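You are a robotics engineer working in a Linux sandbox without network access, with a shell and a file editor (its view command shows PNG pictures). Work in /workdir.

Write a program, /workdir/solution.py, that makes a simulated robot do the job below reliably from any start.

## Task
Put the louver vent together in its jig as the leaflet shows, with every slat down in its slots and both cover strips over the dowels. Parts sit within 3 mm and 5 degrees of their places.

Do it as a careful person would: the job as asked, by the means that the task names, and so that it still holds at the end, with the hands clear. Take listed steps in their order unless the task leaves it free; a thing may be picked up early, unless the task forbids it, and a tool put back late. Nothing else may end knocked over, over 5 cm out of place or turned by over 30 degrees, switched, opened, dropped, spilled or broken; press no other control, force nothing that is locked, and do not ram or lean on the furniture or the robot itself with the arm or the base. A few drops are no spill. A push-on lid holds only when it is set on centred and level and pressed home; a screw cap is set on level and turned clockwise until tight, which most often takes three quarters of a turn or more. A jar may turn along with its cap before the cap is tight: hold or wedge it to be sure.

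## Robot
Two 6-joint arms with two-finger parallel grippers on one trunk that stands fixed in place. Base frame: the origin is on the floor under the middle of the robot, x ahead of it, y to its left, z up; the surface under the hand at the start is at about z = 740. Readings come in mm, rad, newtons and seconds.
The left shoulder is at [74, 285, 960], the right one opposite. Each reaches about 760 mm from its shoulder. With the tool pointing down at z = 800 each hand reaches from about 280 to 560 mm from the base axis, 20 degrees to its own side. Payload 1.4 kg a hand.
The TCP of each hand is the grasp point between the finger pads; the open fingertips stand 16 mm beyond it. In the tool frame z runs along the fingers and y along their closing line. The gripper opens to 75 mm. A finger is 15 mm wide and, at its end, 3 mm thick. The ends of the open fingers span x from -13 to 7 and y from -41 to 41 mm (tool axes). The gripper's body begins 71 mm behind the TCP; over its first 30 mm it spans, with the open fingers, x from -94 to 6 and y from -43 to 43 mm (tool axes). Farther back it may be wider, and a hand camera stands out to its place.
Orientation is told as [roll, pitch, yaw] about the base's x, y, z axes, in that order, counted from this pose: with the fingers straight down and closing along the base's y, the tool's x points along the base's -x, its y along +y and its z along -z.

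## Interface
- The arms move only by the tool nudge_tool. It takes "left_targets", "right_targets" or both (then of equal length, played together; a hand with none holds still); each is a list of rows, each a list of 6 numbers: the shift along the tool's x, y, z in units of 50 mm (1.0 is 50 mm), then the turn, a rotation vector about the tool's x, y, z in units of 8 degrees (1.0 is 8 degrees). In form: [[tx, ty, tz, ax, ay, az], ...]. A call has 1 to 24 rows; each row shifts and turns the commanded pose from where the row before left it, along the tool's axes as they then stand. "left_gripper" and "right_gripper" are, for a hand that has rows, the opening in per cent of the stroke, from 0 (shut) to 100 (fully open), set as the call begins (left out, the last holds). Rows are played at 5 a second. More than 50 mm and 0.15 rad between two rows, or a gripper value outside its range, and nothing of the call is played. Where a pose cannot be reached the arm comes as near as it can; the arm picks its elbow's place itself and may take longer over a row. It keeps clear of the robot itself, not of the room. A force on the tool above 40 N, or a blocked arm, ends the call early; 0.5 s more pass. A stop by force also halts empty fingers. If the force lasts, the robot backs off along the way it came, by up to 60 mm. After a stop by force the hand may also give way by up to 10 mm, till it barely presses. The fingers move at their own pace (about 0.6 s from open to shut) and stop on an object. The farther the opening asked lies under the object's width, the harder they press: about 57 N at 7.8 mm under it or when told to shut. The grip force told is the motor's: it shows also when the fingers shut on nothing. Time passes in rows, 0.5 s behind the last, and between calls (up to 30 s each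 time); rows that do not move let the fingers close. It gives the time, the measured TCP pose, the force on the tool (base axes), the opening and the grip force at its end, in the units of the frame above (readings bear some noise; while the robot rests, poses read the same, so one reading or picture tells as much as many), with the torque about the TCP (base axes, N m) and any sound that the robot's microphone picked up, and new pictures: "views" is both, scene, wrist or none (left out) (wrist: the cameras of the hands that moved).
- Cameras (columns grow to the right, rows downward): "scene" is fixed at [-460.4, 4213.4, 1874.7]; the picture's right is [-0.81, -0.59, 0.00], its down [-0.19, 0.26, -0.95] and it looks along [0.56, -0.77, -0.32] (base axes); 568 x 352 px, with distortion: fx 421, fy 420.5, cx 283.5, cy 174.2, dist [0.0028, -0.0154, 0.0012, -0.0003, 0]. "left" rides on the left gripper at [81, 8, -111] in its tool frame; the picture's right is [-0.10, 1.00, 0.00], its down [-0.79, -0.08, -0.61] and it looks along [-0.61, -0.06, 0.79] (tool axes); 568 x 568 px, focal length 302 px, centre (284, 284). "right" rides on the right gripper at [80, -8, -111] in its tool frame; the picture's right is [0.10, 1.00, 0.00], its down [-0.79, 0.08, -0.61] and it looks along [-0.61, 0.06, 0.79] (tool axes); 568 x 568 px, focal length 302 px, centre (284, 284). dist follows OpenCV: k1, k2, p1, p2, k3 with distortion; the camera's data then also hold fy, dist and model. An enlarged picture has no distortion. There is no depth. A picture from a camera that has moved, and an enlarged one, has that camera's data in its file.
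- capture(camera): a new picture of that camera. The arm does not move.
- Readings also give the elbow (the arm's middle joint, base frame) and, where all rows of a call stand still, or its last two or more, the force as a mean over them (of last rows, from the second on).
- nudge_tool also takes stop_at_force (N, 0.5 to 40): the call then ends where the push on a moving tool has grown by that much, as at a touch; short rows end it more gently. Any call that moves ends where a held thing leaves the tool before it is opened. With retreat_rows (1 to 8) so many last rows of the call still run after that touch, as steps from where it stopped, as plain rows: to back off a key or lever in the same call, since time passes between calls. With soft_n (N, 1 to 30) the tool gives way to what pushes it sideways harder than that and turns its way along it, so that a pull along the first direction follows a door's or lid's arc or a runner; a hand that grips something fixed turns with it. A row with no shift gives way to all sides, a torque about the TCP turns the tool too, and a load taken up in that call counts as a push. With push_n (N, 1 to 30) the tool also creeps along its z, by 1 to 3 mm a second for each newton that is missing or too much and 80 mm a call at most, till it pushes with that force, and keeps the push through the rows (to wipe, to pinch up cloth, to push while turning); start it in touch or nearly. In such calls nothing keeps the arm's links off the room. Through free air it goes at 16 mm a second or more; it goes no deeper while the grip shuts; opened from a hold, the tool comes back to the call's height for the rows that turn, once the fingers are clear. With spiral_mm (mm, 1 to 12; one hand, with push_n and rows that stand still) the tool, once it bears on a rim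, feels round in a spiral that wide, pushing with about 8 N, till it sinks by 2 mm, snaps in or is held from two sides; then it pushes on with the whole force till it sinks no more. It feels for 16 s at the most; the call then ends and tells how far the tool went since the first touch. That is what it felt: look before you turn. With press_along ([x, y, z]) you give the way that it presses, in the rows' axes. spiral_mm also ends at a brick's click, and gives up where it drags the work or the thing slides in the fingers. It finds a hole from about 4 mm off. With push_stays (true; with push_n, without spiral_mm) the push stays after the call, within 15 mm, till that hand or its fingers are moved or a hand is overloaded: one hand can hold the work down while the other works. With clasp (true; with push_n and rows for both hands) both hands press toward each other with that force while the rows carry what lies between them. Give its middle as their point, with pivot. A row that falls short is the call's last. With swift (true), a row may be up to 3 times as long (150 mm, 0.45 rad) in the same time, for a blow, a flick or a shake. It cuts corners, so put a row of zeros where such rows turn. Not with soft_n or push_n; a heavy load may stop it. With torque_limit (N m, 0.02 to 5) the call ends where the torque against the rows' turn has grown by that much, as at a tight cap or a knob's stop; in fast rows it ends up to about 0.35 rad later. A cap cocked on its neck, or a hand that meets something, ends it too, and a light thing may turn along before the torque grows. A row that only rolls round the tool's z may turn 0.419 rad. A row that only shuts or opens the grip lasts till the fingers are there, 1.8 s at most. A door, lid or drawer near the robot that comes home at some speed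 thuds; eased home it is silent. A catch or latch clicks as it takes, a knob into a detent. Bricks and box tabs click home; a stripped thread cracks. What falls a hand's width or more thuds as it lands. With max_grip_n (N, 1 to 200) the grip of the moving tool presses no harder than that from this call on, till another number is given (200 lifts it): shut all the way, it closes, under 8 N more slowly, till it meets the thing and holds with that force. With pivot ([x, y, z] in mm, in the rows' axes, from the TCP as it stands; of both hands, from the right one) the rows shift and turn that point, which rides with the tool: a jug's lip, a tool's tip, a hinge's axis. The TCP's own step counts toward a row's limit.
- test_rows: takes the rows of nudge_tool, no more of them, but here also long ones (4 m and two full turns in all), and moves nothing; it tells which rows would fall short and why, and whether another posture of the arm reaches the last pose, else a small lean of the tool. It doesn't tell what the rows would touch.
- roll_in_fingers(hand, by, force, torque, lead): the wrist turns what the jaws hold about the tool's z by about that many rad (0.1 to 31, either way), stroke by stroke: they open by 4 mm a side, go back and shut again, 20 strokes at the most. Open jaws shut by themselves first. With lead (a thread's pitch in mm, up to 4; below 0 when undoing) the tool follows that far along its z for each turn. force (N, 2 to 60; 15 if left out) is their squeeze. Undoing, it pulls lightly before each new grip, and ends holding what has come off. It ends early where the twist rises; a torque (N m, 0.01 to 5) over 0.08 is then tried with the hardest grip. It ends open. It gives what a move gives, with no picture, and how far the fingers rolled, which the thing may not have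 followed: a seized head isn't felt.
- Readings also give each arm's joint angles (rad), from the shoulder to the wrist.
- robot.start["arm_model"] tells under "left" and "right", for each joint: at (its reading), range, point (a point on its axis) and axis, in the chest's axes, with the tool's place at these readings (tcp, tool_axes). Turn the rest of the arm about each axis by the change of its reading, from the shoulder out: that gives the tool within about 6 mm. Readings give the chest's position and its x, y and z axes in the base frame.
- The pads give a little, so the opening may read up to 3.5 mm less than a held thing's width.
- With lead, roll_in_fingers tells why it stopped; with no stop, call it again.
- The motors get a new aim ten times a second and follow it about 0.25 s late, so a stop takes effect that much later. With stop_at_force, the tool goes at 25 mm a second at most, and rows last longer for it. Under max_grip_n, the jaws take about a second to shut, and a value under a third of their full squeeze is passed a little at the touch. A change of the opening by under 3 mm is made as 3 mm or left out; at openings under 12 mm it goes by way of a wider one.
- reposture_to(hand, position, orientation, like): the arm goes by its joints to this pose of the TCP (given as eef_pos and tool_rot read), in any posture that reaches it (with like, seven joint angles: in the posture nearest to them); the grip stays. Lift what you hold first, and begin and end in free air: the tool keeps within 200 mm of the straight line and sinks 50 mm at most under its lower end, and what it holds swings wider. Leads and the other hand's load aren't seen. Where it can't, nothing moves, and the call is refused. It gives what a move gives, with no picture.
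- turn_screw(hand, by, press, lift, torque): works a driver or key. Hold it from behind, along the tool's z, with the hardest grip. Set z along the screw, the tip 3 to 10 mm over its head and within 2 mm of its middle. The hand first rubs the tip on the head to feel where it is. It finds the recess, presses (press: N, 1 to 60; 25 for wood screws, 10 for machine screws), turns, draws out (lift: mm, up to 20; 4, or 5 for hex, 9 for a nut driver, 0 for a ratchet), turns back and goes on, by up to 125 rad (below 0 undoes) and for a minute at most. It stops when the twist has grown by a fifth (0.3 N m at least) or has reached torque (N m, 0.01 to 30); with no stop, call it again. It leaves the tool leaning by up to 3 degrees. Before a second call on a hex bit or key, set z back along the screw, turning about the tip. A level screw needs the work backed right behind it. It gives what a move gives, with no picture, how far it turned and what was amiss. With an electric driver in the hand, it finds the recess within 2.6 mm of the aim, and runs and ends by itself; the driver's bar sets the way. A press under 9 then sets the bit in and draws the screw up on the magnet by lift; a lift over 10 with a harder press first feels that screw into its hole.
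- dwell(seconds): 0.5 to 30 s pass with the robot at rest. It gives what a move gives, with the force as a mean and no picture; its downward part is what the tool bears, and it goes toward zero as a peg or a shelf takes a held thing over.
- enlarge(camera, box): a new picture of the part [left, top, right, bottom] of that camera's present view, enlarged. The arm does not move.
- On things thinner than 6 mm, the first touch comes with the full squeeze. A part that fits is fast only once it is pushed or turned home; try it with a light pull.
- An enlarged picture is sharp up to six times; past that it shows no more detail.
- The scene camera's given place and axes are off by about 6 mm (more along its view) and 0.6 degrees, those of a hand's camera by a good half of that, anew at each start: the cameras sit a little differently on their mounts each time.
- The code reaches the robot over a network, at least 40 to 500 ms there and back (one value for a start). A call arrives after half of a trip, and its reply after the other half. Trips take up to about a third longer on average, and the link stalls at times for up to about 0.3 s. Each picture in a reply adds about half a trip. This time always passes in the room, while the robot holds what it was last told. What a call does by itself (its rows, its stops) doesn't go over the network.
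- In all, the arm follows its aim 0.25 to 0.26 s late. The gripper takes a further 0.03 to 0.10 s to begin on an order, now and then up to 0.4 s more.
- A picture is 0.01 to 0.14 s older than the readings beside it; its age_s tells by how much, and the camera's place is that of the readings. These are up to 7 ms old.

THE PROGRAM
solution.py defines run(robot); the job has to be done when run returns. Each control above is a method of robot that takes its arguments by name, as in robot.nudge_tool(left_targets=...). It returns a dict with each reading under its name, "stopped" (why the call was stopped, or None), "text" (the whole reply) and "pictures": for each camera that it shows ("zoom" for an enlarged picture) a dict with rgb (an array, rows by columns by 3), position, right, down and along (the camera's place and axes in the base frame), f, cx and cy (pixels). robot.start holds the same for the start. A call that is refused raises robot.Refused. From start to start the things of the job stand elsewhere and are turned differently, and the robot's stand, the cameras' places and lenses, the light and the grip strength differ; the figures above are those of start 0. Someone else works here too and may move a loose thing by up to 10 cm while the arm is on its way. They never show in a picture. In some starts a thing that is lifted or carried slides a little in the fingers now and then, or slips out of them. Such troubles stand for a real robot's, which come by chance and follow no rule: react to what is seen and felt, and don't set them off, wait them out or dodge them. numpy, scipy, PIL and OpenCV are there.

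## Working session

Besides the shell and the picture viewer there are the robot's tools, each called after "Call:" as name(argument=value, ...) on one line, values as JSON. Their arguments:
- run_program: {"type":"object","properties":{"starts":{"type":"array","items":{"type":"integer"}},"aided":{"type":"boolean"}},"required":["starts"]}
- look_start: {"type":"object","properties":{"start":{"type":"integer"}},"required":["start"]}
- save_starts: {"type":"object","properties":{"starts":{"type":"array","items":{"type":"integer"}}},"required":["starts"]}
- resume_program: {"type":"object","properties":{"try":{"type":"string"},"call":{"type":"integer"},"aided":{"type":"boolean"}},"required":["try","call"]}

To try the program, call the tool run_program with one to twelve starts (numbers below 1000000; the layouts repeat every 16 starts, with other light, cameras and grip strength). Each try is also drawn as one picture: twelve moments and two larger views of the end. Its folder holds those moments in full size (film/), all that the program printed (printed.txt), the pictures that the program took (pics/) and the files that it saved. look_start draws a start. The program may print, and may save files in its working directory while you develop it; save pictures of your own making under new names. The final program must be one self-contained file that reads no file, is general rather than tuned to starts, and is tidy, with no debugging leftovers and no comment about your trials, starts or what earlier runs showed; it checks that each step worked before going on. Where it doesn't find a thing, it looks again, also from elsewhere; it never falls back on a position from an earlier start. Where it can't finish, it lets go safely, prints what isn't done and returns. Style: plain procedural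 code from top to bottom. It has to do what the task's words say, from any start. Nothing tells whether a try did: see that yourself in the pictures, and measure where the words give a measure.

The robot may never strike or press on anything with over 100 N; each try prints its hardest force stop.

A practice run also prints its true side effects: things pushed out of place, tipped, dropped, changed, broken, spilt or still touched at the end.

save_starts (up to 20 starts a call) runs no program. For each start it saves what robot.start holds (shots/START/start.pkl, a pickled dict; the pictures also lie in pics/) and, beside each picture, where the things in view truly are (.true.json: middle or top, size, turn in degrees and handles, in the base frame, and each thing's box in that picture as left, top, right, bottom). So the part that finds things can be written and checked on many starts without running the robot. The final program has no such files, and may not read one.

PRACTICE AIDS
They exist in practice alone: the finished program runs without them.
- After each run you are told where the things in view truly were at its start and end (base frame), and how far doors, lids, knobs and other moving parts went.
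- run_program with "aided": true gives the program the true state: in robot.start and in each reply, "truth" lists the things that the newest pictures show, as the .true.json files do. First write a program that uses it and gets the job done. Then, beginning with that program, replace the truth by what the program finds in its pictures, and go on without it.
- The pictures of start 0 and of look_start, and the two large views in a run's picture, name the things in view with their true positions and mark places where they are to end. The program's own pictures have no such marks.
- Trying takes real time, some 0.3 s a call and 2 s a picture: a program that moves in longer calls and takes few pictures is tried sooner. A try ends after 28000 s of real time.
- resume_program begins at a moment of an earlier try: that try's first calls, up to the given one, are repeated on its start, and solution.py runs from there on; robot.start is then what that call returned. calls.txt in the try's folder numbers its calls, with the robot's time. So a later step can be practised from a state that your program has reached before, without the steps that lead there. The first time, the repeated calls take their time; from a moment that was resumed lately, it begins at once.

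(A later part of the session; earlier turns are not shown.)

Call:
run_program(starts=[304,305,306,307,308,309,311,312,314,317,318,319], aided=true)

```text
start 304: the program ran to its end; ended at 772 s after 354 calls; force stops 0; side effects: none; picture: runs/023_start304/film.png
truly, at the start (base frame, mm): slotted stile middle [470.0, 347.0, 759.0], turned 6.0 degrees; short rail middle [579.0, -222.0, 759.0], turned -93.0 degrees; cover strip middle [470.0, 503.0, 746.0], turned 0.0 degrees; slotted stile middle [518.0, 438.0, 759.0], turned -3.0 degrees; short rail middle [713.0, -287.0, 759.0], turned 75.0 degrees; cover strip middle [543.0, 595.0, 746.0], turned -9.0 degrees; louver slat middle [311.0, -199.0, 766.0], turned -179.0 degrees; louver slat middle [339.0, -195.0, 766.0], turned -179.0 degrees; louver slat middle [367.0, -192.0, 766.0], turned -179.0 degrees; louver slat middle [395.0, -189.0, 766.0], turned -179.0 degrees; louver slat middle [423.0, -186.0, 766.0], turned -179.0 degrees; louver slat middle [450.0, -182.0, 766.0], turned -179.0 degrees; louver slat middle [478.0, -179.0, 766.0], turned -179.0 degrees; louver slat middle [506.0, -176.0, 766.0], turned -179.0 degrees; dowel middle [350.0, -348.0, 774.0], turned -123.0 degrees; dowel middle [388.0, -373.0, 774.0], turned -123.0 degrees
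truly, at the end (base frame, mm): slotted stile middle [358.0, 121.0, 771.0], turned -90.0 degrees; short rail middle [459.0, 269.0, 771.0], turned 0.0 degrees; cover strip middle [545.0, 517.0, 746.0], turned 0.0 degrees; slotted stile middle [561.0, 120.0, 771.0], turned -90.0 degrees; short rail middle [459.0, -29.0, 771.0], turned 0.0 degrees; cover strip middle [543.0, 595.0, 746.0], turned -9.0 degrees; louver slat middle [311.0, -199.0, 766.0], turned -179.0 degrees; louver slat middle [339.0, -195.0, 766.0], turned -179.0 degrees; dowel middle [349.0, -347.0, 774.0], turned -123.0 degrees; dowel middle [387.0, -372.0, 774.0], turned -123.0 degrees; dowel middle [425.0, -397.0, 774.0], turned -123.0 degrees; dowel middle [641.0, 47.0, 745.0], turned -159.0 degrees; dowel block middle [406.0, -384.0, 751.0], turned -123.0 degrees; slat comb middle [409.0, -187.0, 750.0], turned -83.0 degrees
Stopped: no way to take it was found. Not done: far left dowel, near left dowel, far right dowel, near right dowel, slat 1 from the left, slat 2 from the left, slat 3 from the left, slat 4 from the left, slat 5 from the left, slat 6 from the left, slat 7 from the left, slat 8 from the left, far strip, near strip.
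seated 4

start 305: the program ran to its end; ended at 648 s after 278 calls; force stops 0; side effects: none; picture: runs/023_start305/film.png
truly, at the start (base frame, mm): slotted stile middle [388.0, 331.0, 759.0], turned 0.0 degrees; short rail middle [480.0, -295.0, 759.0], turned -90.0 degrees; cover strip middle [405.0, 468.0, 746.0], turned 0.0 degrees; slotted stile middle [395.0, 394.0, 759.0], turned 0.0 degrees; short rail middle [558.0, -304.0, 759.0], turned 94.0 degrees; cover strip middle [498.0, 547.0, 746.0], turned -7.0 degrees; louver slat middle [202.0, -241.0, 766.0], turned 178.0 degrees; louver slat middle [230.0, -239.0, 766.0], turned 177.0 degrees; louver slat middle [258.0, -237.0, 766.0], turned 179.0 degrees; louver slat middle [285.0, -235.0, 766.0], turned 178.0 degrees; louver slat middle [313.0, -233.0, 766.0], turned 178.0 degrees; louver slat middle [341.0, -231.0, 766.0], turned 176.0 degrees; louver slat middle [369.0, -229.0, 766.0], turned 178.0 degrees; louver slat middle [397.0, -227.0, 766.0], turned 178.0 degrees; dowel middle [218.0, -409.0, 774.0], turned -112.0 degrees; dowel middle [260.0, -426.0, 774.0], turned -112.0 degrees
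truly, at the end (base frame, mm): slotted stile middle [260.0, 70.0, 771.0], turned -90.0 degrees; short rail middle [536.0, 84.0, 759.0], turned -84.0 degrees; cover strip middle [405.0, 468.0, 746.0], turned 0.0 degrees; slotted stile middle [462.0, 70.0, 771.0], turned -90.0 degrees; short rail middle [544.0, -320.0, 759.0], turned 102.0 degrees; cover strip middle [498.0, 547.0, 746.0], turned -7.0 degrees; louver slat middle [202.0, -241.0, 766.0], turned 178.0 degrees; louver slat middle [230.0, -239.0, 766.0], turned 177.0 degrees; louver slat middle [258.0, -237.0, 766.0], turned 179.0 degrees; louver slat middle [285.0, -235.0, 766.0], turned 178.0 degrees; louver slat middle [313.0, -233.0, 766.0], turned 178.0 degrees; louver slat middle [341.0, -231.0, 766.0], turned 176.0 degrees; louver slat middle [369.0, -229.0, 766.0], turned 178.0 degrees; louver slat middle [397.0, -227.0, 766.0], turned 178.0 degrees; dowel middle [218.0, -409.0, 774.0], turned -112.0 degrees; dowel middle [260.0, -426.0, 774.0], turned -112.0 degrees
Stopped: the arm was stopped. Not done: left rail, right rail, far left dowel, near left dowel, far right dowel, near right dowel, slat 1 from the left, slat 2 from the left, slat 3 from the left, slat 4 from the left, slat 5 from the left, slat 6 from the left, slat 7 from the left, slat 8 from the left, far strip, near strip.
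seated 2

start 306: the program ran to its end; ended at 2813 s after 1243 calls; force stops 0; side effects: none; picture: runs/023_start306/film.png
truly, at the start (base frame, mm): slotted stile middle [521.0, 289.0, 759.0], turned 174.0 degrees; short rail middle [554.0, -245.0, 759.0], turned -89.0 degrees; cover strip middle [462.0, 457.0, 746.0], turned 1.0 degrees; slotted stile middle [447.0, 382.0, 759.0], turned 2.0 degrees; short rail middle [630.0, -289.0, 759.0], turned 88.0 degrees; cover strip middle [493.0, 591.0, 746.0], turned -173.0 degrees; louver slat middle [305.0, -216.0, 766.0], turned 90.0 degrees; louver slat middle [333.0, -216.0, 766.0], turned 90.0 degrees; louver slat middle [361.0, -216.0, 766.0], turned 180.0 degrees; louver slat middle [389.0, -217.0, 766.0], turned 90.0 degrees; louver slat middle [417.0, -217.0, 766.0], turned 90.0 degrees; louver slat middle [445.0, -217.0, 766.0], turned 90.0 degrees; louver slat middle [473.0, -217.0, 766.0], turned 90.0 degrees; louver slat middle [501.0, -217.0, 766.0], turned 90.0 degrees; dowel middle [311.0, -413.0, 774.0], turned -91.0 degrees; dowel middle [356.0, -413.0, 774.0], turned -91.0 degrees
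truly, at the end (base frame, mm): slotted stile middle [358.0, 70.0, 771.0], turned -90.0 degrees; short rail middle [459.0, 220.0, 771.0], turned 0.0 degrees; cover strip middle [561.0, 70.0, 796.0], turned 90.0 degrees; slotted stile middle [561.0, 71.0, 771.0], turned -90.0 degrees; short rail middle [460.0, -79.0, 771.0], turned 0.0 degrees; cover strip middle [358.0, 70.0, 796.0], turned 90.0 degrees; louver slat middle [459.0, 178.0, 772.0], turned -90.0 degrees; louver slat middle [461.0, 147.0, 772.0], turned -90.0 degrees; louver slat middle [459.0, 117.0, 772.0], turned -90.0 degrees; louver slat middle [460.0, 86.0, 772.0], turned -90.0 degrees; louver slat middle [459.0, 56.0, 772.0], turned -90.0 degrees; louver slat middle [459.0, 25.0, 772.0], turned -90.0 degrees; louver slat middle [460.0, -5.0, 772.0], turned -90.0 degrees; louver slat middle [461.0, -36.0, 772.0], turned -90.0 degrees; dowel middle [359.0, -79.0, 781.0], turned -45.0 degrees; dowel middle [561.0, -79.0, 781.0], turned -165.0 degrees
seated 18

start 307: the program ran to its end; ended at 1689 s after 791 calls; force stops 0; side effects: none; picture: runs/023_start307/film.png
truly, at the start (base frame, mm): slotted stile middle [510.0, 323.0, 759.0], turned 3.0 degrees; short rail middle [469.0, -478.0, 759.0], turned -2.0 degrees; cover strip middle [520.0, 453.0, 746.0], turned 0.0 degrees; slotted stile middle [506.0, 399.0, 759.0], turned -1.0 degrees; short rail middle [730.0, -306.0, 759.0], turned -146.0 degrees; cover strip middle [622.0, 582.0, 746.0], turned -163.0 degrees; louver slat middle [375.0, -218.0, 766.0], turned 90.0 degrees; louver slat middle [403.0, -219.0, 766.0], turned 179.0 degrees; louver slat middle [431.0, -220.0, 766.0], turned 90.0 degrees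; louver slat middle [459.0, -221.0, 766.0], turned 90.0 degrees; louver slat middle [487.0, -221.0, 766.0], turned 90.0 degrees; louver slat middle [515.0, -222.0, 766.0], turned 90.0 degrees; louver slat middle [543.0, -223.0, 766.0], turned 90.0 degrees; louver slat middle [571.0, -224.0, 766.0], turned 90.0 degrees; dowel middle [417.0, -356.0, 774.0], turned -93.0 degrees; dowel middle [462.0, -358.0, 774.0], turned -93.0 degrees
truly, at the end (base frame, mm): slotted stile middle [408.0, 70.0, 771.0], turned -90.0 degrees; short rail middle [509.0, 220.0, 771.0], turned 180.0 degrees; cover strip middle [520.0, 453.0, 746.0], turned 0.0 degrees; short rail middle [509.0, -80.0, 771.0], turned -180.0 degrees; cover strip middle [622.0, 582.0, 746.0], turned -163.0 degrees; louver slat middle [375.0, -218.0, 766.0], turned 88.0 degrees; louver slat middle [403.0, -219.0, 766.0], turned 88.0 degrees; louver slat middle [431.0, -220.0, 766.0], turned 88.0 degrees; louver slat middle [459.0, -221.0, 766.0], turned 87.0 degrees; louver slat middle [487.0, -221.0, 766.0], turned 87.0 degrees; louver slat middle [515.0, -222.0, 766.0], turned 88.0 degrees; louver slat middle [543.0, -223.0, 766.0], turned 88.0 degrees; louver slat middle [571.0, -224.0, 766.0], turned 88.0 degrees; dowel middle [481.0, -136.0, 762.0], turned 144.0 degrees; dowel middle [610.0, -79.0, 781.0], turned -139.0 degrees; dowel block middle [484.0, -361.0, 751.0], turned -93.0 degrees
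Stopped: no way to take it was found. Not done: near right dowel, slat 1 from the left, slat 2 from the left, slat 3 from the left, slat 4 from the left, slat 5 from the left, slat 6 from the left, slat 7 from the left, slat 8 from the left, far strip, near strip.
seated 7

start 308: the program ran to its end; ended at 1239 s after 512 calls; force stops 0; side effects: none; picture: runs/023_start308/film.png
truly, at the start (base frame, mm): slotted stile middle [526.0, 349.0, 759.0], turned 0.0 degrees; short rail middle [709.0, -89.0, 759.0], turned 93.0 degrees; cover strip middle [635.0, 487.0, 746.0], turned 5.0 degrees; slotted stile middle [555.0, 412.0, 759.0], turned -3.0 degrees; short rail middle [544.0, -415.0, 759.0], turned 176.0 degrees; cover strip middle [501.0, 594.0, 746.0], turned -166.0 degrees; louver slat middle [351.0, -186.0, 766.0], turned 90.0 degrees; louver slat middle [379.0, -189.0, 766.0], turned 90.0 degrees; louver slat middle [407.0, -192.0, 766.0], turned 90.0 degrees; louver slat middle [435.0, -195.0, 766.0], turned 90.0 degrees; louver slat middle [463.0, -198.0, 766.0], turned 90.0 degrees; louver slat middle [491.0, -201.0, 766.0], turned 90.0 degrees; louver slat middle [518.0, -203.0, 766.0], turned 90.0 degrees; louver slat middle [546.0, -206.0, 766.0], turned 90.0 degrees; dowel middle [360.0, -331.0, 774.0], turned -96.0 degrees; dowel middle [404.0, -336.0, 774.0], turned -96.0 degrees
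truly, at the end (base frame, mm): slotted stile middle [408.0, 120.0, 771.0], turned -90.0 degrees; short rail middle [509.0, -29.0, 771.0], turned -180.0 degrees; cover strip middle [635.0, 487.0, 746.0], turned 5.0 degrees; slotted stile middle [611.0, 121.0, 771.0], turned -90.0 degrees; short rail middle [509.0, 270.0, 771.0], turned 0.0 degrees; cover strip middle [501.0, 594.0, 746.0], turned -166.0 degrees; louver slat middle [351.0, -186.0, 766.0], turned 69.0 degrees; louver slat middle [379.0, -189.0, 766.0], turned 69.0 degrees; louver slat middle [406.0, -195.0, 766.0], turned -94.0 degrees; louver slat middle [434.0, -195.0, 766.0], turned -88.0 degrees; louver slat middle [463.0, -198.0, 766.0], turned 69.0 degrees; louver slat middle [490.0, -200.0, 766.0], turned 71.0 degrees; louver slat middle [518.0, -203.0, 766.0], turned 69.0 degrees; louver slat middle [546.0, -206.0, 766.0], turned 69.0 degrees; dowel middle [403.0, -334.0, 774.0], turned -97.0 degrees; dowel middle [448.0, -340.0, 774.0], turned -97.0 degrees
Stopped: the dowel 1 was not found. Not done: near left dowel, far right dowel, near right dowel, slat 1 from the left, slat 2 from the left, slat 3 from the left, slat 4 from the left, slat 5 from the left, slat 6 from the left, slat 7 from the left, slat 8 from the left, far strip, near strip.
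seated 5

start 309: the program ran to its end; ended at 1378 s after 566 calls; force stops 0; side effects: none; picture: runs/023_start309/film.png
truly, at the start (base frame, mm): slotted stile middle [487.0, 304.0, 759.0], turned -1.0 degrees; short rail middle [565.0, -267.0, 759.0], turned -89.0 degrees; cover strip middle [621.0, 448.0, 746.0], turned 2.0 degrees; slotted stile middle [455.0, 372.0, 759.0], turned 0.0 degrees; short rail middle [623.0, -70.0, 759.0], turned -90.0 degrees; cover strip middle [556.0, 553.0, 746.0], turned 4.0 degrees; louver slat middle [298.0, -261.0, 766.0], turned -173.0 degrees; louver slat middle [326.0, -258.0, 766.0], turned 179.0 degrees; louver slat middle [354.0, -255.0, 766.0], turned 179.0 degrees; louver slat middle [382.0, -252.0, 766.0], turned 179.0 degrees; louver slat middle [410.0, -249.0, 766.0], turned 179.0 degrees; louver slat middle [438.0, -246.0, 766.0], turned 179.0 degrees; louver slat middle [465.0, -243.0, 766.0], turned 179.0 degrees; louver slat middle [493.0, -240.0, 766.0], turned 179.0 degrees; dowel middle [362.0, -452.0, 774.0], turned -75.0 degrees; dowel middle [406.0, -440.0, 774.0], turned -75.0 degrees
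truly, at the end (base frame, mm): slotted stile middle [358.0, 70.0, 771.0], turned -90.0 degrees; short rail middle [459.0, 218.0, 772.0], turned 0.0 degrees; cover strip middle [621.0, 448.0, 746.0], turned 2.0 degrees; slotted stile middle [563.0, 67.0, 779.0], turned -89.0 degrees; short rail middle [444.0, -73.0, 796.0], turned -167.0 degrees; cover strip middle [556.0, 553.0, 746.0], turned 4.0 degrees; louver slat middle [298.0, -261.0, 766.0], turned -173.0 degrees; louver slat middle [326.0, -258.0, 766.0], turned 179.0 degrees; louver slat middle [354.0, -255.0, 766.0], turned 179.0 degrees; louver slat middle [382.0, -252.0, 766.0], turned 179.0 degrees; louver slat middle [410.0, -249.0, 766.0], turned 179.0 degrees; louver slat middle [438.0, -246.0, 766.0], turned 179.0 degrees; louver slat middle [465.0, -243.0, 766.0], turned 179.0 degrees; louver slat middle [493.0, -240.0, 766.0], turned 179.0 degrees; dowel middle [560.0, 217.0, 781.0], turned -25.0 degrees; dowel middle [358.0, 219.0, 781.0], turned 45.0 degrees
Stopped: the dowel 4 was not found. Not done: far right dowel, near right dowel, slat 1 from the left, slat 2 from the left, slat 3 from the left, slat 4 from the left, slat 5 from the left, slat 6 from the left, slat 7 from the left, slat 8 from the left, far strip, near strip.
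seated 6

start 311: the program ran to its end; ended at 3135 s after 1410 calls; force stops 0; side effects: none; picture: runs/023_start311/film.png
truly, at the start (base frame, mm): slotted stile middle [402.0, 338.0, 759.0], turned 1.0 degrees; short rail middle [511.0, -151.0, 759.0], turned -99.0 degrees; cover strip middle [463.0, 649.0, 746.0], turned -174.0 degrees; slotted stile middle [394.0, 457.0, 759.0], turned 1.0 degrees; short rail middle [639.0, -154.0, 759.0], turned 77.0 degrees; cover strip middle [409.0, 551.0, 746.0], turned -174.0 degrees; louver slat middle [212.0, -199.0, 766.0], turned 179.0 degrees; louver slat middle [240.0, -201.0, 766.0], turned 178.0 degrees; louver slat middle [268.0, -202.0, 766.0], turned 176.0 degrees; louver slat middle [296.0, -204.0, 766.0], turned 179.0 degrees; louver slat middle [324.0, -206.0, 766.0], turned 179.0 degrees; louver slat middle [352.0, -207.0, 766.0], turned 176.0 degrees; louver slat middle [380.0, -209.0, 766.0], turned 179.0 degrees; louver slat middle [408.0, -211.0, 766.0], turned 179.0 degrees; dowel middle [369.0, -403.0, 774.0], turned -64.0 degrees; dowel middle [409.0, -383.0, 774.0], turned -64.0 degrees
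truly, at the end (base frame, mm): slotted stile middle [258.0, 119.0, 771.0], turned -90.0 degrees; short rail middle [360.0, 269.0, 771.0], turned 0.0 degrees; cover strip middle [463.0, 649.0, 746.0], turned -174.0 degrees; slotted stile middle [461.0, 120.0, 771.0], turned -90.0 degrees; short rail middle [360.0, -29.0, 771.0], turned -180.0 degrees; cover strip middle [409.0, 551.0, 746.0], turned -174.0 degrees; louver slat middle [363.0, 23.0, 797.0], turned -87.0 degrees; louver slat middle [361.0, 19.0, 783.0], turned 64.0 degrees; louver slat middle [360.0, 74.0, 772.0], turned -90.0 degrees; louver slat middle [359.0, 105.0, 772.0], turned -90.0 degrees; louver slat middle [360.0, 135.0, 772.0], turned -90.0 degrees; louver slat middle [360.0, 166.0, 772.0], turned -90.0 degrees; louver slat middle [359.0, 196.0, 772.0], turned -90.0 degrees; louver slat middle [359.0, 227.0, 772.0], turned 90.0 degrees; dowel middle [461.0, -29.0, 781.0], turned -176.0 degrees; dowel middle [259.0, -29.0, 781.0], turned -40.0 degrees
Stopped: no way to take it was found. Not done: slat 8 from the left, far strip, near strip.
seated 15

start 312: the program ran to its end; ended at 1104 s after 503 calls; force stops 0; side effects: none; picture: runs/023_start312/film.png
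truly, at the start (base frame, mm): slotted stile middle [526.0, 78.0, 759.0], turned -89.0 degrees; short rail middle [491.0, -271.0, 759.0], turned -95.0 degrees; cover strip middle [424.0, 434.0, 746.0], turned 0.0 degrees; slotted stile middle [366.0, 341.0, 759.0], turned -8.0 degrees; short rail middle [664.0, -325.0, 759.0], turned 46.0 degrees; cover strip middle [424.0, 551.0, 746.0], turned -20.0 degrees; louver slat middle [197.0, -249.0, 766.0], turned 90.0 degrees; louver slat middle [225.0, -248.0, 766.0], turned 90.0 degrees; louver slat middle [253.0, -246.0, 766.0], turned 90.0 degrees; louver slat middle [281.0, -245.0, 766.0], turned 90.0 degrees; louver slat middle [309.0, -244.0, 766.0], turned 90.0 degrees; louver slat middle [337.0, -242.0, 766.0], turned 90.0 degrees; louver slat middle [365.0, -241.0, 766.0], turned 90.0 degrees; louver slat middle [393.0, -239.0, 766.0], turned 90.0 degrees; dowel middle [257.0, -383.0, 774.0], turned -110.0 degrees; dowel middle [299.0, -399.0, 774.0], turned -110.0 degrees
truly, at the end (base frame, mm): slotted stile middle [258.0, 71.0, 771.0], turned -90.0 degrees; short rail middle [359.0, 219.0, 771.0], turned 0.0 degrees; cover strip middle [424.0, 434.0, 746.0], turned 0.0 degrees; slotted stile middle [461.0, 70.0, 771.0], turned -90.0 degrees; short rail middle [359.0, -80.0, 771.0], turned -180.0 degrees; cover strip middle [424.0, 551.0, 746.0], turned -20.0 degrees; louver slat middle [197.0, -249.0, 766.0], turned -172.0 degrees; louver slat middle [225.0, -248.0, 766.0], turned -172.0 degrees; louver slat middle [253.0, -246.0, 766.0], turned -172.0 degrees; louver slat middle [281.0, -245.0, 766.0], turned -172.0 degrees; louver slat middle [309.0, -244.0, 766.0], turned -172.0 degrees; louver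 slat middle [337.0, -242.0, 766.0], turned -172.0 degrees; louver slat middle [365.0, -241.0, 766.0], turned -172.0 degrees; louver slat middle [393.0, -239.0, 766.0], turned 10.0 degrees; dowel middle [256.0, -383.0, 774.0], turned -110.0 degrees; dowel middle [298.0, -399.0, 774.0], turned -110.0 degrees
Stopped: no way to take it was found. Not done: near left dowel, far right dowel, near right dowel, slat 1 from the left, slat 2 from the left, slat 3 from the left, slat 4 from the left, slat 5 from the left, slat 6 from the left, slat 7 from the left, slat 8 from the left, far strip, near strip.
seated 5

start 314: the program ran to its end; ended at 766 s after 313 calls; force stops 0; side effects: none; picture: runs/023_start314/film.png
truly, at the start (base frame, mm): slotted stile middle [537.0, 358.0, 759.0], turned -3.0 degrees; short rail middle [616.0, -233.0, 759.0], turned -94.0 degrees; cover strip middle [536.0, 512.0, 746.0], turned -1.0 degrees; slotted stile middle [529.0, 447.0, 759.0], turned 0.0 degrees; short rail middle [788.0, -321.0, 759.0], turned -51.0 degrees; cover strip middle [575.0, 600.0, 746.0], turned -2.0 degrees; louver slat middle [358.0, -195.0, 766.0], turned 178.0 degrees; louver slat middle [386.0, -197.0, 766.0], turned 176.0 degrees; louver slat middle [414.0, -199.0, 766.0], turned 176.0 degrees; louver slat middle [442.0, -201.0, 766.0], turned 178.0 degrees; louver slat middle [470.0, -203.0, 766.0], turned 178.0 degrees; louver slat middle [498.0, -205.0, 766.0], turned 176.0 degrees; louver slat middle [526.0, -207.0, 766.0], turned 178.0 degrees; louver slat middle [554.0, -209.0, 766.0], turned 178.0 degrees; dowel middle [371.0, -351.0, 774.0], turned -86.0 degrees; dowel block middle [438.0, -346.0, 751.0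], turned -86.0 degrees
truly, at the end (base frame, mm): slotted stile middle [409.0, 119.0, 771.0], turned -90.0 degrees; short rail middle [634.0, -212.0, 759.0], turned -91.0 degrees; cover strip middle [536.0, 512.0, 746.0], turned -1.0 degrees; slotted stile middle [611.0, 120.0, 771.0], turned -90.0 degrees; short rail middle [510.0, 269.0, 771.0], turned -180.0 degrees; cover strip middle [575.0, 600.0, 746.0], turned -2.0 degrees; louver slat middle [358.0, -195.0, 766.0], turned 17.0 degrees; louver slat middle [386.0, -197.0, 766.0], turned 72.0 degrees; louver slat middle [414.0, -199.0, 766.0], turned 77.0 degrees; louver slat middle [442.0, -201.0, 766.0], turned 77.0 degrees; louver slat middle [470.0, -203.0, 766.0], turned 57.0 degrees; louver slat middle [498.0, -205.0, 766.0], turned -35.0 degrees; louver slat middle [526.0, -207.0, 766.0], turned 58.0 degrees; dowel middle [371.0, -351.0, 774.0], turned -86.0 degrees; dowel middle [416.0, -348.0, 774.0], turned -86.0 degrees; dowel middle [461.0, -345.0, 774.0], turned -86.0 degrees
Stopped: no way to take it was found. Not done: right rail, far left dowel, near left dowel, far right dowel, near right dowel, slat 1 from the left, slat 2 from the left, slat 3 from the left, slat 4 from the left, slat 5 from the left, slat 6 from the left, slat 7 from the left, slat 8 from the left, far strip, near strip.
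seated 3

start 317: the program ran to its end; ended at 910 s after 383 calls; force stops 0; side effects: none; picture: runs/023_start317/film.png
truly, at the start (base frame, mm): slotted stile middle [546.0, 346.0, 759.0], turned -3.0 degrees; short rail middle [606.0, -193.0, 759.0], turned -92.0 degrees; cover strip middle [569.0, 505.0, 746.0], turned 4.0 degrees; slotted stile middle [533.0, 430.0, 759.0], turned -4.0 degrees; short rail middle [687.0, -204.0, 759.0], turned 97.0 degrees; cover strip middle [570.0, 579.0, 746.0], turned 4.0 degrees; louver slat middle [349.0, -180.0, 766.0], turned 178.0 degrees; louver slat middle [377.0, -181.0, 766.0], turned 178.0 degrees; louver slat middle [405.0, -181.0, 766.0], turned 176.0 degrees; louver slat middle [433.0, -182.0, 766.0], turned 178.0 degrees; louver slat middle [461.0, -183.0, 766.0], turned 178.0 degrees; louver slat middle [488.0, -184.0, 766.0], turned 176.0 degrees; louver slat middle [516.0, -185.0, 766.0], turned 178.0 degrees; louver slat middle [544.0, -186.0, 766.0], turned 178.0 degrees; dowel middle [425.0, -411.0, 774.0], turned -72.0 degrees; dowel middle [468.0, -396.0, 774.0], turned -72.0 degrees
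truly, at the end (base frame, mm): slotted stile middle [408.0, 121.0, 771.0], turned -90.0 degrees; short rail middle [510.0, 269.0, 771.0], turned 0.0 degrees; cover strip middle [569.0, 505.0, 746.0], turned 4.0 degrees; slotted stile middle [610.0, 120.0, 771.0], turned -90.0 degrees; short rail middle [338.0, 50.0, 759.0], turned 92.0 degrees; cover strip middle [570.0, 579.0, 746.0], turned 4.0 degrees; louver slat middle [349.0, -180.0, 766.0], turned 178.0 degrees; louver slat middle [377.0, -181.0, 766.0], turned 178.0 degrees; louver slat middle [405.0, -181.0, 766.0], turned 176.0 degrees; louver slat middle [433.0, -182.0, 766.0], turned 178.0 degrees; louver slat middle [461.0, -183.0, 766.0], turned 178.0 degrees; louver slat middle [488.0, -184.0, 766.0], turned 176.0 degrees; louver slat middle [516.0, -185.0, 766.0], turned 178.0 degrees; louver slat middle [544.0, -186.0, 766.0], turned 178.0 degrees; dowel middle [425.0, -411.0, 774.0], turned -72.0 degrees; dowel middle [468.0, -396.0, 774.0], turned -72.0 degrees
Stopped: no way to take it was found. Not done: right rail, far left dowel, near left dowel, far right dowel, near right dowel, slat 1 from the left, slat 2 from the left, slat 3 from the left, slat 4 from the left, slat 5 from the left, slat 6 from the left, slat 7 from the left, slat 8 from the left, far strip, near strip.
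seated 3

start 318: the program ran to its end; ended at 3725 s after 1622 calls; force stops 0; side effects: none; picture: runs/023_start318/film.png
truly, at the start (base frame, mm): slotted stile middle [361.0, 310.0, 759.0], turned -4.0 degrees; short rail middle [458.0, -300.0, 759.0], turned -91.0 degrees; cover strip middle [377.0, 443.0, 746.0], turned -1.0 degrees; slotted stile middle [390.0, 379.0, 759.0], turned -1.0 degrees; short rail middle [635.0, -261.0, 759.0], turned -118.0 degrees; cover strip middle [421.0, 541.0, 746.0], turned -167.0 degrees; louver slat middle [200.0, -233.0, 766.0], turned 178.0 degrees; louver slat middle [228.0, -235.0, 766.0], turned 176.0 degrees; louver slat middle [256.0, -237.0, 766.0], turned 176.0 degrees; louver slat middle [284.0, -239.0, 766.0], turned 178.0 degrees; louver slat middle [312.0, -241.0, 766.0], turned 178.0 degrees; louver slat middle [340.0, -243.0, 766.0], turned 176.0 degrees; louver slat middle [368.0, -245.0, 766.0], turned 178.0 degrees; louver slat middle [396.0, -247.0, 766.0], turned 178.0 degrees; dowel middle [235.0, -383.0, 774.0], turned -93.0 degrees; dowel middle [280.0, -385.0, 774.0], turned -93.0 degrees
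truly, at the end (base frame, mm): slotted stile middle [258.0, 69.0, 771.0], turned -90.0 degrees; short rail middle [359.0, 219.0, 771.0], turned 0.0 degrees; cover strip middle [282.0, 313.0, 746.0], turned 178.0 degrees; slotted stile middle [461.0, 71.0, 771.0], turned -90.0 degrees; short rail middle [360.0, -79.0, 771.0], turned -180.0 degrees; cover strip middle [460.0, 71.0, 796.0], turned 90.0 degrees; louver slat middle [360.0, -52.0, 789.0], turned 112.0 degrees; louver slat middle [360.0, -6.0, 772.0], turned -90.0 degrees; louver slat middle [361.0, 25.0, 772.0], turned -90.0 degrees; louver slat middle [361.0, 55.0, 772.0], turned -90.0 degrees; louver slat middle [359.0, 86.0, 772.0], turned -90.0 degrees; louver slat middle [359.0, 116.0, 772.0], turned -90.0 degrees; louver slat middle [360.0, 147.0, 772.0], turned -90.0 degrees; louver slat middle [359.0, 177.0, 772.0], turned -90.0 degrees; dowel middle [259.0, -79.0, 781.0], turned 61.0 degrees; dowel middle [461.0, -79.0, 781.0], turned -61.0 degrees
Stopped: the strip 1 did not go in. Not done: near strip.
seated 17

start 319: the program ran to its end; ended at 3533 s after 1567 calls; force stops 0; side effects: none; picture: runs/023_start319/film.png
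truly, at the start (base frame, mm): slotted stile middle [366.0, 361.0, 759.0], turned 1.0 degrees; short rail middle [497.0, -257.0, 759.0], turned -77.0 degrees; cover strip middle [367.0, 510.0, 746.0], turned -178.0 degrees; slotted stile middle [368.0, 432.0, 759.0], turned -1.0 degrees; short rail middle [683.0, -227.0, 759.0], turned -100.0 degrees; cover strip middle [359.0, 579.0, 746.0], turned -3.0 degrees; louver slat middle [203.0, -201.0, 766.0], turned -48.0 degrees; louver slat middle [231.0, -198.0, 766.0], turned -14.0 degrees; louver slat middle [259.0, -196.0, 766.0], turned -14.0 degrees; louver slat middle [286.0, -194.0, 766.0], turned -48.0 degrees; louver slat middle [314.0, -192.0, 766.0], turned -48.0 degrees; louver slat middle [342.0, -190.0, 766.0], turned -14.0 degrees; louver slat middle [370.0, -188.0, 766.0], turned -48.0 degrees; louver slat middle [398.0, -186.0, 766.0], turned -48.0 degrees; dowel middle [264.0, -372.0, 774.0], turned -103.0 degrees; dowel middle [308.0, -382.0, 774.0], turned -103.0 degrees
truly, at the end (base frame, mm): slotted stile middle [259.0, 120.0, 771.0], turned -90.0 degrees; short rail middle [360.0, 269.0, 771.0], turned 0.0 degrees; cover strip middle [367.0, 510.0, 746.0], turned -178.0 degrees; slotted stile middle [462.0, 120.0, 771.0], turned -90.0 degrees; short rail middle [360.0, -29.0, 771.0], turned 0.0 degrees; cover strip middle [359.0, 579.0, 746.0], turned -3.0 degrees; louver slat middle [316.0, 44.0, 783.0], turned -106.0 degrees; louver slat middle [595.0, -188.0, 743.0], turned 143.0 degrees; louver slat middle [360.0, 105.0, 772.0], turned -90.0 degrees; louver slat middle [360.0, 136.0, 772.0], turned 90.0 degrees; louver slat middle [360.0, 166.0, 772.0], turned -90.0 degrees;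 louver slat middle [360.0, 197.0, 772.0], turned -90.0 degrees; louver slat middle [360.0, 227.0, 772.0], turned -90.0 degrees; dowel middle [462.0, -29.0, 781.0], turned 150.0 degrees; dowel middle [259.0, -29.0, 781.0], turned -74.0 degrees; dowel block middle [328.0, -387.0, 751.0], turned -103.0 degrees
Stopped: the slat 7 was not where it had been. Not done: slat 7 from the left, slat 8 from the left, far strip, near strip.
seated 14
```

```bash
cd /workdir; for r in runs/023*; do echo "== $r drops: $(grep -c DROP $r/trace.txt) natural: $(grep -c 'left the tool' $r/trace.txt)"; grep -E "DROP|left the tool" $r/trace.txt | awk '{printf "%s %s %s; ", $1,$3,$4} END{print ""}'; done
```

```text
== runs/023_start304 drops: 2 natural: 2
[97] stopped in; [137] near stile; [188] stopped in; [318] dowel 1; 
== runs/023_start305 drops: 3 natural: 0
[51] far stile; [132] near stile; [267] rail 2; 
== runs/023_start306 drops: 8 natural: 0
[98] near stile; [247] rail 2; [341] dowel 1; [512] dowel 2; [877] slat 5; [992] slat 3; [1068] slat 2; [1188] strip 2; 
== runs/023_start307 drops: 5 natural: 0
[64] far stile; [255] rail 2; [417] dowel 4; [603] dowel 3; [748] dowel 2; 
== runs/023_start308 drops: 4 natural: 0
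[106] near stile; [187] rail 2; [272] rail 1; [440] dowel 1; 
== runs/023_start309 drops: 2 natural: 1
[102] near stile; [402] dowel 4; [498] stopped in; 
== runs/023_start311 drops: 11 natural: 0
[55] far stile; [196] rail 1; [352] rail 2; [469] dowel 2; [678] slat 8; [773] slat 7; [912] slat 6; [1019] slat 5; [1115] slat 4; [1230] slat 2; [1308] slat 1; 
== runs/023_start312 drops: 4 natural: 1
[55] far stile; [194] rail 1; [218] stopped in; [237] rail 2; [472] dowel 3; 
== runs/023_start314 drops: 2 natural: 1
[65] far stile; [141] near stile; [210] stopped in; 
== runs/023_start317 drops: 2 natural: 1
[61] far stile; [164] near stile; [168] stopped in; 
== runs/023_start318 drops: 6 natural: 0
[88] far stile; [144] near stile; [585] slat 8; [949] slat 1; [1039] strip 1; [1060] strip 2; 
== runs/023_start319 drops: 8 natural: 2
[91] near stile; [478] stopped in; [559] rail 1; [677] rail 2; [774] dowel 1; [1061] dowel 4; [1224] slat 4; [1346] slat 6; [1428] slat 7; [1472] stopped in; 
```

```bash
cd /workdir; t(){ echo "=== $1"; awk -F'[][]' -v a=$2 -v b=$3 '$2>=a && $2<=b' runs/023_start$1/trace.txt | grep -v -E "settle|  off |grip . [1-9]" | cut -c1-175 | uniq | head -${4:-30}; }; t 304 312 360 14; t 305 262 280 20; t 307 745 800 14; t 312 470 505 12; t 314 205 315 45; t 317 160 385 50
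```

```text
=== 304
[313]   grip l 0 -> 8.5 57.3N
[316] LEG dowel 1 left cost 1.2 tip [15.  0.  1.] z [-1.0, 0.0, 0.0] lift 0.0 rel 24
[318]   DROP dowel 1 ['go', 'g', 'put_in', 'g'] [599.5 114.7 867.1]
[319]   TEXT heard: thud
[320] SETBACK in go : the arm was stopped
[322]   search ['dowel 1']
[331]   find ['dowel 1'] True [('dowel 1', [635.0, 48.0, 744.0], 111)] v 73 74
[333] SETBACK in next_leg : no way to take it was found
[334] SETBACK in next_leg : no way to take it was found
[335] SETBACK in next_leg : no way to take it was found
[336] SETBACK in next_leg : no way to take it was found
[337] SETBACK in next_leg : no way to take it was found
[338] SETBACK in next_leg : no way to take it was found
[339] SETBACK in next_leg : no way to take it was found
=== 305
[262] SETBACK in next_leg : no way to take it was found
[263] SETBACK in next_leg : no way to take it was found
[264] LEG rail 2 right cost 10.5 tip [-17.1  -0.2   0.6] z [0.72, -0.0, -0.69] stop [548.9  24.5 759. ] aloft False
[264]   park ['left']
[267]   DROP rail 2 ['go', 'g', 'go', 'g'] [539.4  54.3 759.2]
[269] SETBACK in go : the arm was stopped
[271]   put_away ['right']
[275]   park ['right']
[278]   park ['left']
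[278] END 2 t=750 cpu=52 rss=495
=== 307
[746]   refit dowel 2 True v [180, 182] moved [-0.8 -0.2 -1.2  0.  -0.5 -0.1] tally [14, 20, 2, 3] [16, 18, 3, 3]
[750] SETBACK in glide : the arm was stopped
[752]   search ['dowel 2']
[759]   find ['dowel 2'] False [] v 183 184
[764]   find ['dowel 2'] False [] v 183 185
[768]   find ['dowel 2'] True [('dowel 2', [642.0, -86.0, 777.0], -91)] v 183 186
[770] SETBACK in next_leg : no way to take it was found
[771] SETBACK in next_leg : no way to take it was found
[772] SETBACK in next_leg : no way to take it was found
[773] SETBACK in next_leg : no way to take it was found
[774] SETBACK in next_leg : no way to take it was found
[775] SETBACK in next_leg : no way to take it was found
[776] SETBACK in next_leg : no way to take it was found
[777] SETBACK in next_leg : no way to take it was found
=== 312
[472]   DROP dowel 3 ['go', 'g', 'go', 'g'] [ 404.9 -326.3  853.1]
[473]   TEXT heard: thud
[474] SETBACK in go : the arm was stopped
[476]   search ['dowel 3']
[483]   find ['dowel 3'] True [('dowel 3', [516.0, -445.0, 743.0], 141)] v 101 102
[485] SETBACK in next_leg : no way to take it was found
[486] SETBACK in next_leg : no way to take it was found
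[487] SETBACK in next_leg : no way to take it was found
[488] SETBACK in next_leg : no way to take it was found
[489] SETBACK in next_leg : no way to take it was found
[490] SETBACK in next_leg : no way to take it was found
[491] SETBACK in next_leg : no way to take it was found
=== 314
[206]   refit rail 1 True v [49] moved [ 0.3  0.7 -0.7  0.3 -0.1  0.5] tally [55, 67, 10, 16]
[207] LEG rail 1 right cost 10.5 tip [-62.7  -0.1   0.7] z [0.4, -0.01, -0.91] stop [ 518.9 -113.2  884.5] aloft True
[207]   park ['left']
[210]   STOPPED stopped in row 14 (right hand): the held thing left the tool; the commanded pose is now the measured one
[210] SETBACK in go : the arm was stopped
[212]   search ['rail 1']
[219]   find ['rail 1'] False [] v 50 51
[224]   find ['rail 1'] False [] v 50 52
[229]   find ['rail 1'] True [('rail 1', [1011.0, -197.0, 773.0], -81)] v 50 53
[231] LEG rail 2 right cost 20.8 tip [-62.2   0.    1.9] z [0.71, 0.0, -0.71] open 66 askew 30 stop [423.5 -27.7 890.4] aloft True
[235]   refit rail 2 True v [55] moved [-1.9  2.9  2.4  2.  -0.4 -0.2] tally [75, 92, 7, 16]
[238]   grip r 0 -> 37.2 54.4N
[242]   refit rail 2 True v [56] moved [ 7.6 -1.1 -8.2 -1.2  5.5 -0.2] tally [34, 50, 0, 0]
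[243] LEG rail 2 right cost 10.1 tip [-70.5   0.7   3.5] z [0.77, 0.02, -0.64] stop [518.5 -62.2 893.5] aloft True
[250] LEG rail 2 left cost 5.5 tip [-0.6  0.  -0.2] z [0.41, 0.0, -0.91] open 58 askew 0 lift 0.0 rel 54
[253]   refit rail 2 True v [57] moved [-7.3 -0.4 -8.8 -0.6 -3.8 -0.5] tally [54, 67, 12, 16]
[258]   grip l 0 -> 37.5 56.2N
[262]   refit rail 2 True v [58] moved [ 0.1 -0.1 -0.9  0.2 -0.3 -0.1] tally [45, 58, 3, 6]
[263] LEG rail 2 left cost 0.0 tip [-0.7  0.1  0.8] z [0.4, -0.0, -0.92] lift 0.0 rel 54
[272]   refit rail 2 True v [59, 60] moved [ 0.2 -0.  -0.1 -0.2  0.  -0. ] tally [66, 79, 21, 25] [48, 58, 3, 6]
[283]   refit rail 2 True v [61, 62] moved [-0.1  0.   0.1 -0.1  0.1  0.1] tally [45, 54, 21, 24] [48, 58, 4, 6]
[290]   refit rail 2 True v [63, 65] moved [-0.1  0.4 -0.8 -0.4 -0.   0.1] tally [54, 65, 21, 24] [50, 55, 1, 1]
[290] SEAT 3 right rail t=773 cpu=50
[291] SETBACK in next_leg : no way to take it was found
[292] SETBACK in next_leg : no way to take it was found
[293] SETBACK in next_leg : no way to take it was found
[294] SETBACK in next_leg : no way to take it was found
[295] SETBACK in next_leg : no way to take it was found
[296] SETBACK in next_leg : no way to take it was found
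[297] SETBACK in next_leg : no way to take it was found
[298] SETBACK in next_leg : no way to take it was found
[299] SETBACK in next_leg : no way to take it was found
[300] SETBACK in next_leg : no way to take it was found
[301] SETBACK in next_leg : no way to take it was found
[302] SETBACK in next_leg : no way to take it was found
[303] SETBACK in next_leg : no way to take it was found
[304] SETBACK in next_leg : no way to take it was found
[305] SETBACK in next_leg : no way to take it was found
[306] SETBACK in next_leg : no way to take it was found
[308]   park ['left']
[311]   park ['right']
[313] END 3 t=808 cpu=56 rss=470
=== 317
[163]   refit near stile True v [40, 41] moved [-0.3 -0.1  0.2 -0.2  0.3 -0. ] tally [81, 104, 42, 49] [57, 89, 0, 0]
[166] SETBACK in glide : the arm was stopped
[167] LEG near stile left cost 1.0 tip [0.4 0.2 0.6] z [0.2, 0.01, -0.98] lift 0.0 rel 53
[168]   STOPPED stopped in row 3 (left hand): the held thing left the tool; the commanded pose is now the measured one
[168] SETBACK in go : the arm was stopped
[174]   refit near stile True v [42, 43] moved [-4.7  0.8  6.5 -0.   2.4 -0.3] tally [114, 141, 38, 47] [54, 63, 0, 0]
[181]   refit near stile True v [45, 47] moved [-4.5  0.9  6.3  0.2  2.3 -0.3] tally [131, 168, 16, 23] [54, 61, 0, 0]
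[181] SETBACK in check_seat : the near stile lies beside its seat
[182] LEG near stile left cost 0.6 tip [-0.6  0.  -0.2] z [0.41, 0.0, -0.91] open 58 askew 0 lift 0.0 rel 54
[186]   refit near stile True v [49] moved [-0.2 -0.1 -0.  -0.1  0.1  0.1] tally [82, 101, 0, 0]
[190]   refit near stile True v [50] moved [ 0.   0.3  0.1 -0.2 -0.  -0.1] tally [74, 107, 18, 25]
[196]   grip l 0 -> 37.7 51.0N
[200]   refit near stile True v [51] moved [ 1.5 -0.1 -0.7  0.2  0.3 -0.3] tally [69, 95, 0, 0]
[201] LEG near stile left cost 0.0 tip [-2.1  0.1  0.5] z [0.41, -0.0, -0.91] lift 0.0 rel 54
[209]   refit near stile True v [52, 53] moved [-0.   0.   0.  -0.3 -0.   0.1] tally [95, 122, 37, 46] [70, 94, 0, 0]
[218]   refit near stile True v [54, 55] moved [-0.   0.   0.1 -0.  -0.1 -0. ] tally [85, 109, 38, 44] [69, 94, 0, 0]
[225]   refit near stile True v [56, 58] moved [-0.7 -0.7 -0.3  0.1  0.1  0.1] tally [109, 144, 38, 44] [86, 100, 0, 0]
[225] SEAT 2 left rail t=546 cpu=41
[226] LEG rail 1 right cost 14.1 tip [-31.4   0.    1. ] z [0.57, 0.0, -0.82] open 58 askew 8 stop [433.1  -5.7 883.7] aloft True
[231]   refit rail 1 True v [60] moved [-0.1  0.1  0.2  0.  -0.   0. ] tally [58, 60, 0, 0]
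[234]   refit rail 1 True v [61] moved [-0.1  0.3  0.3  0.1 -0.   0. ] tally [66, 81, 19, 28]
[239]   grip r 0 -> 37.7 50.9N
[243]   refit rail 1 True v [62] moved [ 2.7  0.4  3.8  0.1 -0.3  0.7] tally [52, 68, 7, 10]
[244] LEG rail 1 right cost 10.7 tip [-34.2   0.1  -2.6] z [0.57, -0.01, -0.82] stop [495.9 -99.6 906.9] aloft True
[249] LEG rail 1 left cost 6.9 tip [-46.9   0.    1. ] z [0.57, 0.0, -0.82] open 58 askew 0 lift 0.0 rel 54
[253]   refit rail 1 True v [64] moved [-0.3 -0.2  0.7 -0.2 -0.1 -0.2] tally [53, 62, 8, 16]
[258]   grip l 0 -> 37.7 50.8N
[262]   refit rail 1 True v [65] moved [-0.9 -0.2  0.4 -0.1  0.1 -0.2] tally [48, 69, 7, 10]
[263] LEG rail 1 left cost 0.0 tip [-45.9   0.    0.5] z [0.57, 0.0, -0.82] lift 0.0 rel 54
[274]   refit rail 1 True v [67, 68] moved [-0.6  0.1  0.2 -0.   0.1  0. ] tally [65, 71, 16, 26] [46, 69, 9, 10]
[285]   refit rail 1 True v [70, 71] moved [ 0.1 -0.1  0.1 -0.2 -0.  -0.1] tally [41, 52, 15, 18] [49, 69, 6, 10]
[293]   refit rail 1 True v [73, 75] moved [ 0.1  0.9 -0.4 -0.4  0.1 -0. ] tally [57, 68, 18, 22] [56, 70, 3, 6]
[293] SEAT 3 right rail t=745 cpu=48
[294] LEG rail 2 right cost 6.1 tip [-16.1   0.   -1.5] z [0.21, 0.0, -0.98] open 66 askew 30 lift 0.0 rel 54
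[297]   refit rail 2 True v [76] moved [-0.   0.5 -0.5  0.1 -0.   0.1] tally [48, 52, 14, 15]
[302]   grip r 0 -> 37.2 49.7N
[306]   refit rail 2 True v [77] moved [ -1.5   0.2 -16.8   1.2  -1.    0.3] tally [44, 60, 3, 5]
[307] LEG rail 2 right cost 0.6 tip [-14.3   0.2  15.5] z [0.19, -0.02, -0.98] lift 0.0 rel 53
[315]   refit rail 2 True v [78, 79] moved [ 2.8  0.3 -0.8  1.   0.5  0. ] tally [59, 76, 15, 26] [47, 60, 3, 6]
[330]   refit rail 2 True v [80, 81] moved [ 1.7 -0.1  1.3 -0.3 -4.5 -0.2] tally [46, 66, 20, 25] [46, 58, 3, 6]
[331] SETBACK in put_in : the rail 2 did not go in
[332] LEG rail 2 right cost 3.5 tip [-17.7   0.1  16.3] z [0.12, -0.03, -0.99] lift 1.0 rel 53
[340]   refit rail 2 True v [83, 84] moved [ 0.1  0.1  0.1  0.1  0.2 -0. ] tally [66, 82, 14, 18] [42, 59, 3, 6]
[356]   refit rail 2 True v [86, 87] moved [ 1.6 -0.1  0.6 -0.3 -4.8  0. ] tally [62, 76, 16, 22] [34, 44, 6, 8]
[357] SETBACK in put_in : the rail 2 did not go in
[358] SETBACK in next_leg : no way to take it was found
[359] SETBACK in next_leg : no way to take it was found
[360] SETBACK in next_leg : no way to take it was found
[361] SETBACK in next_leg : no way to take it was found
[362] SETBACK in next_leg : no way to take it was found
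```

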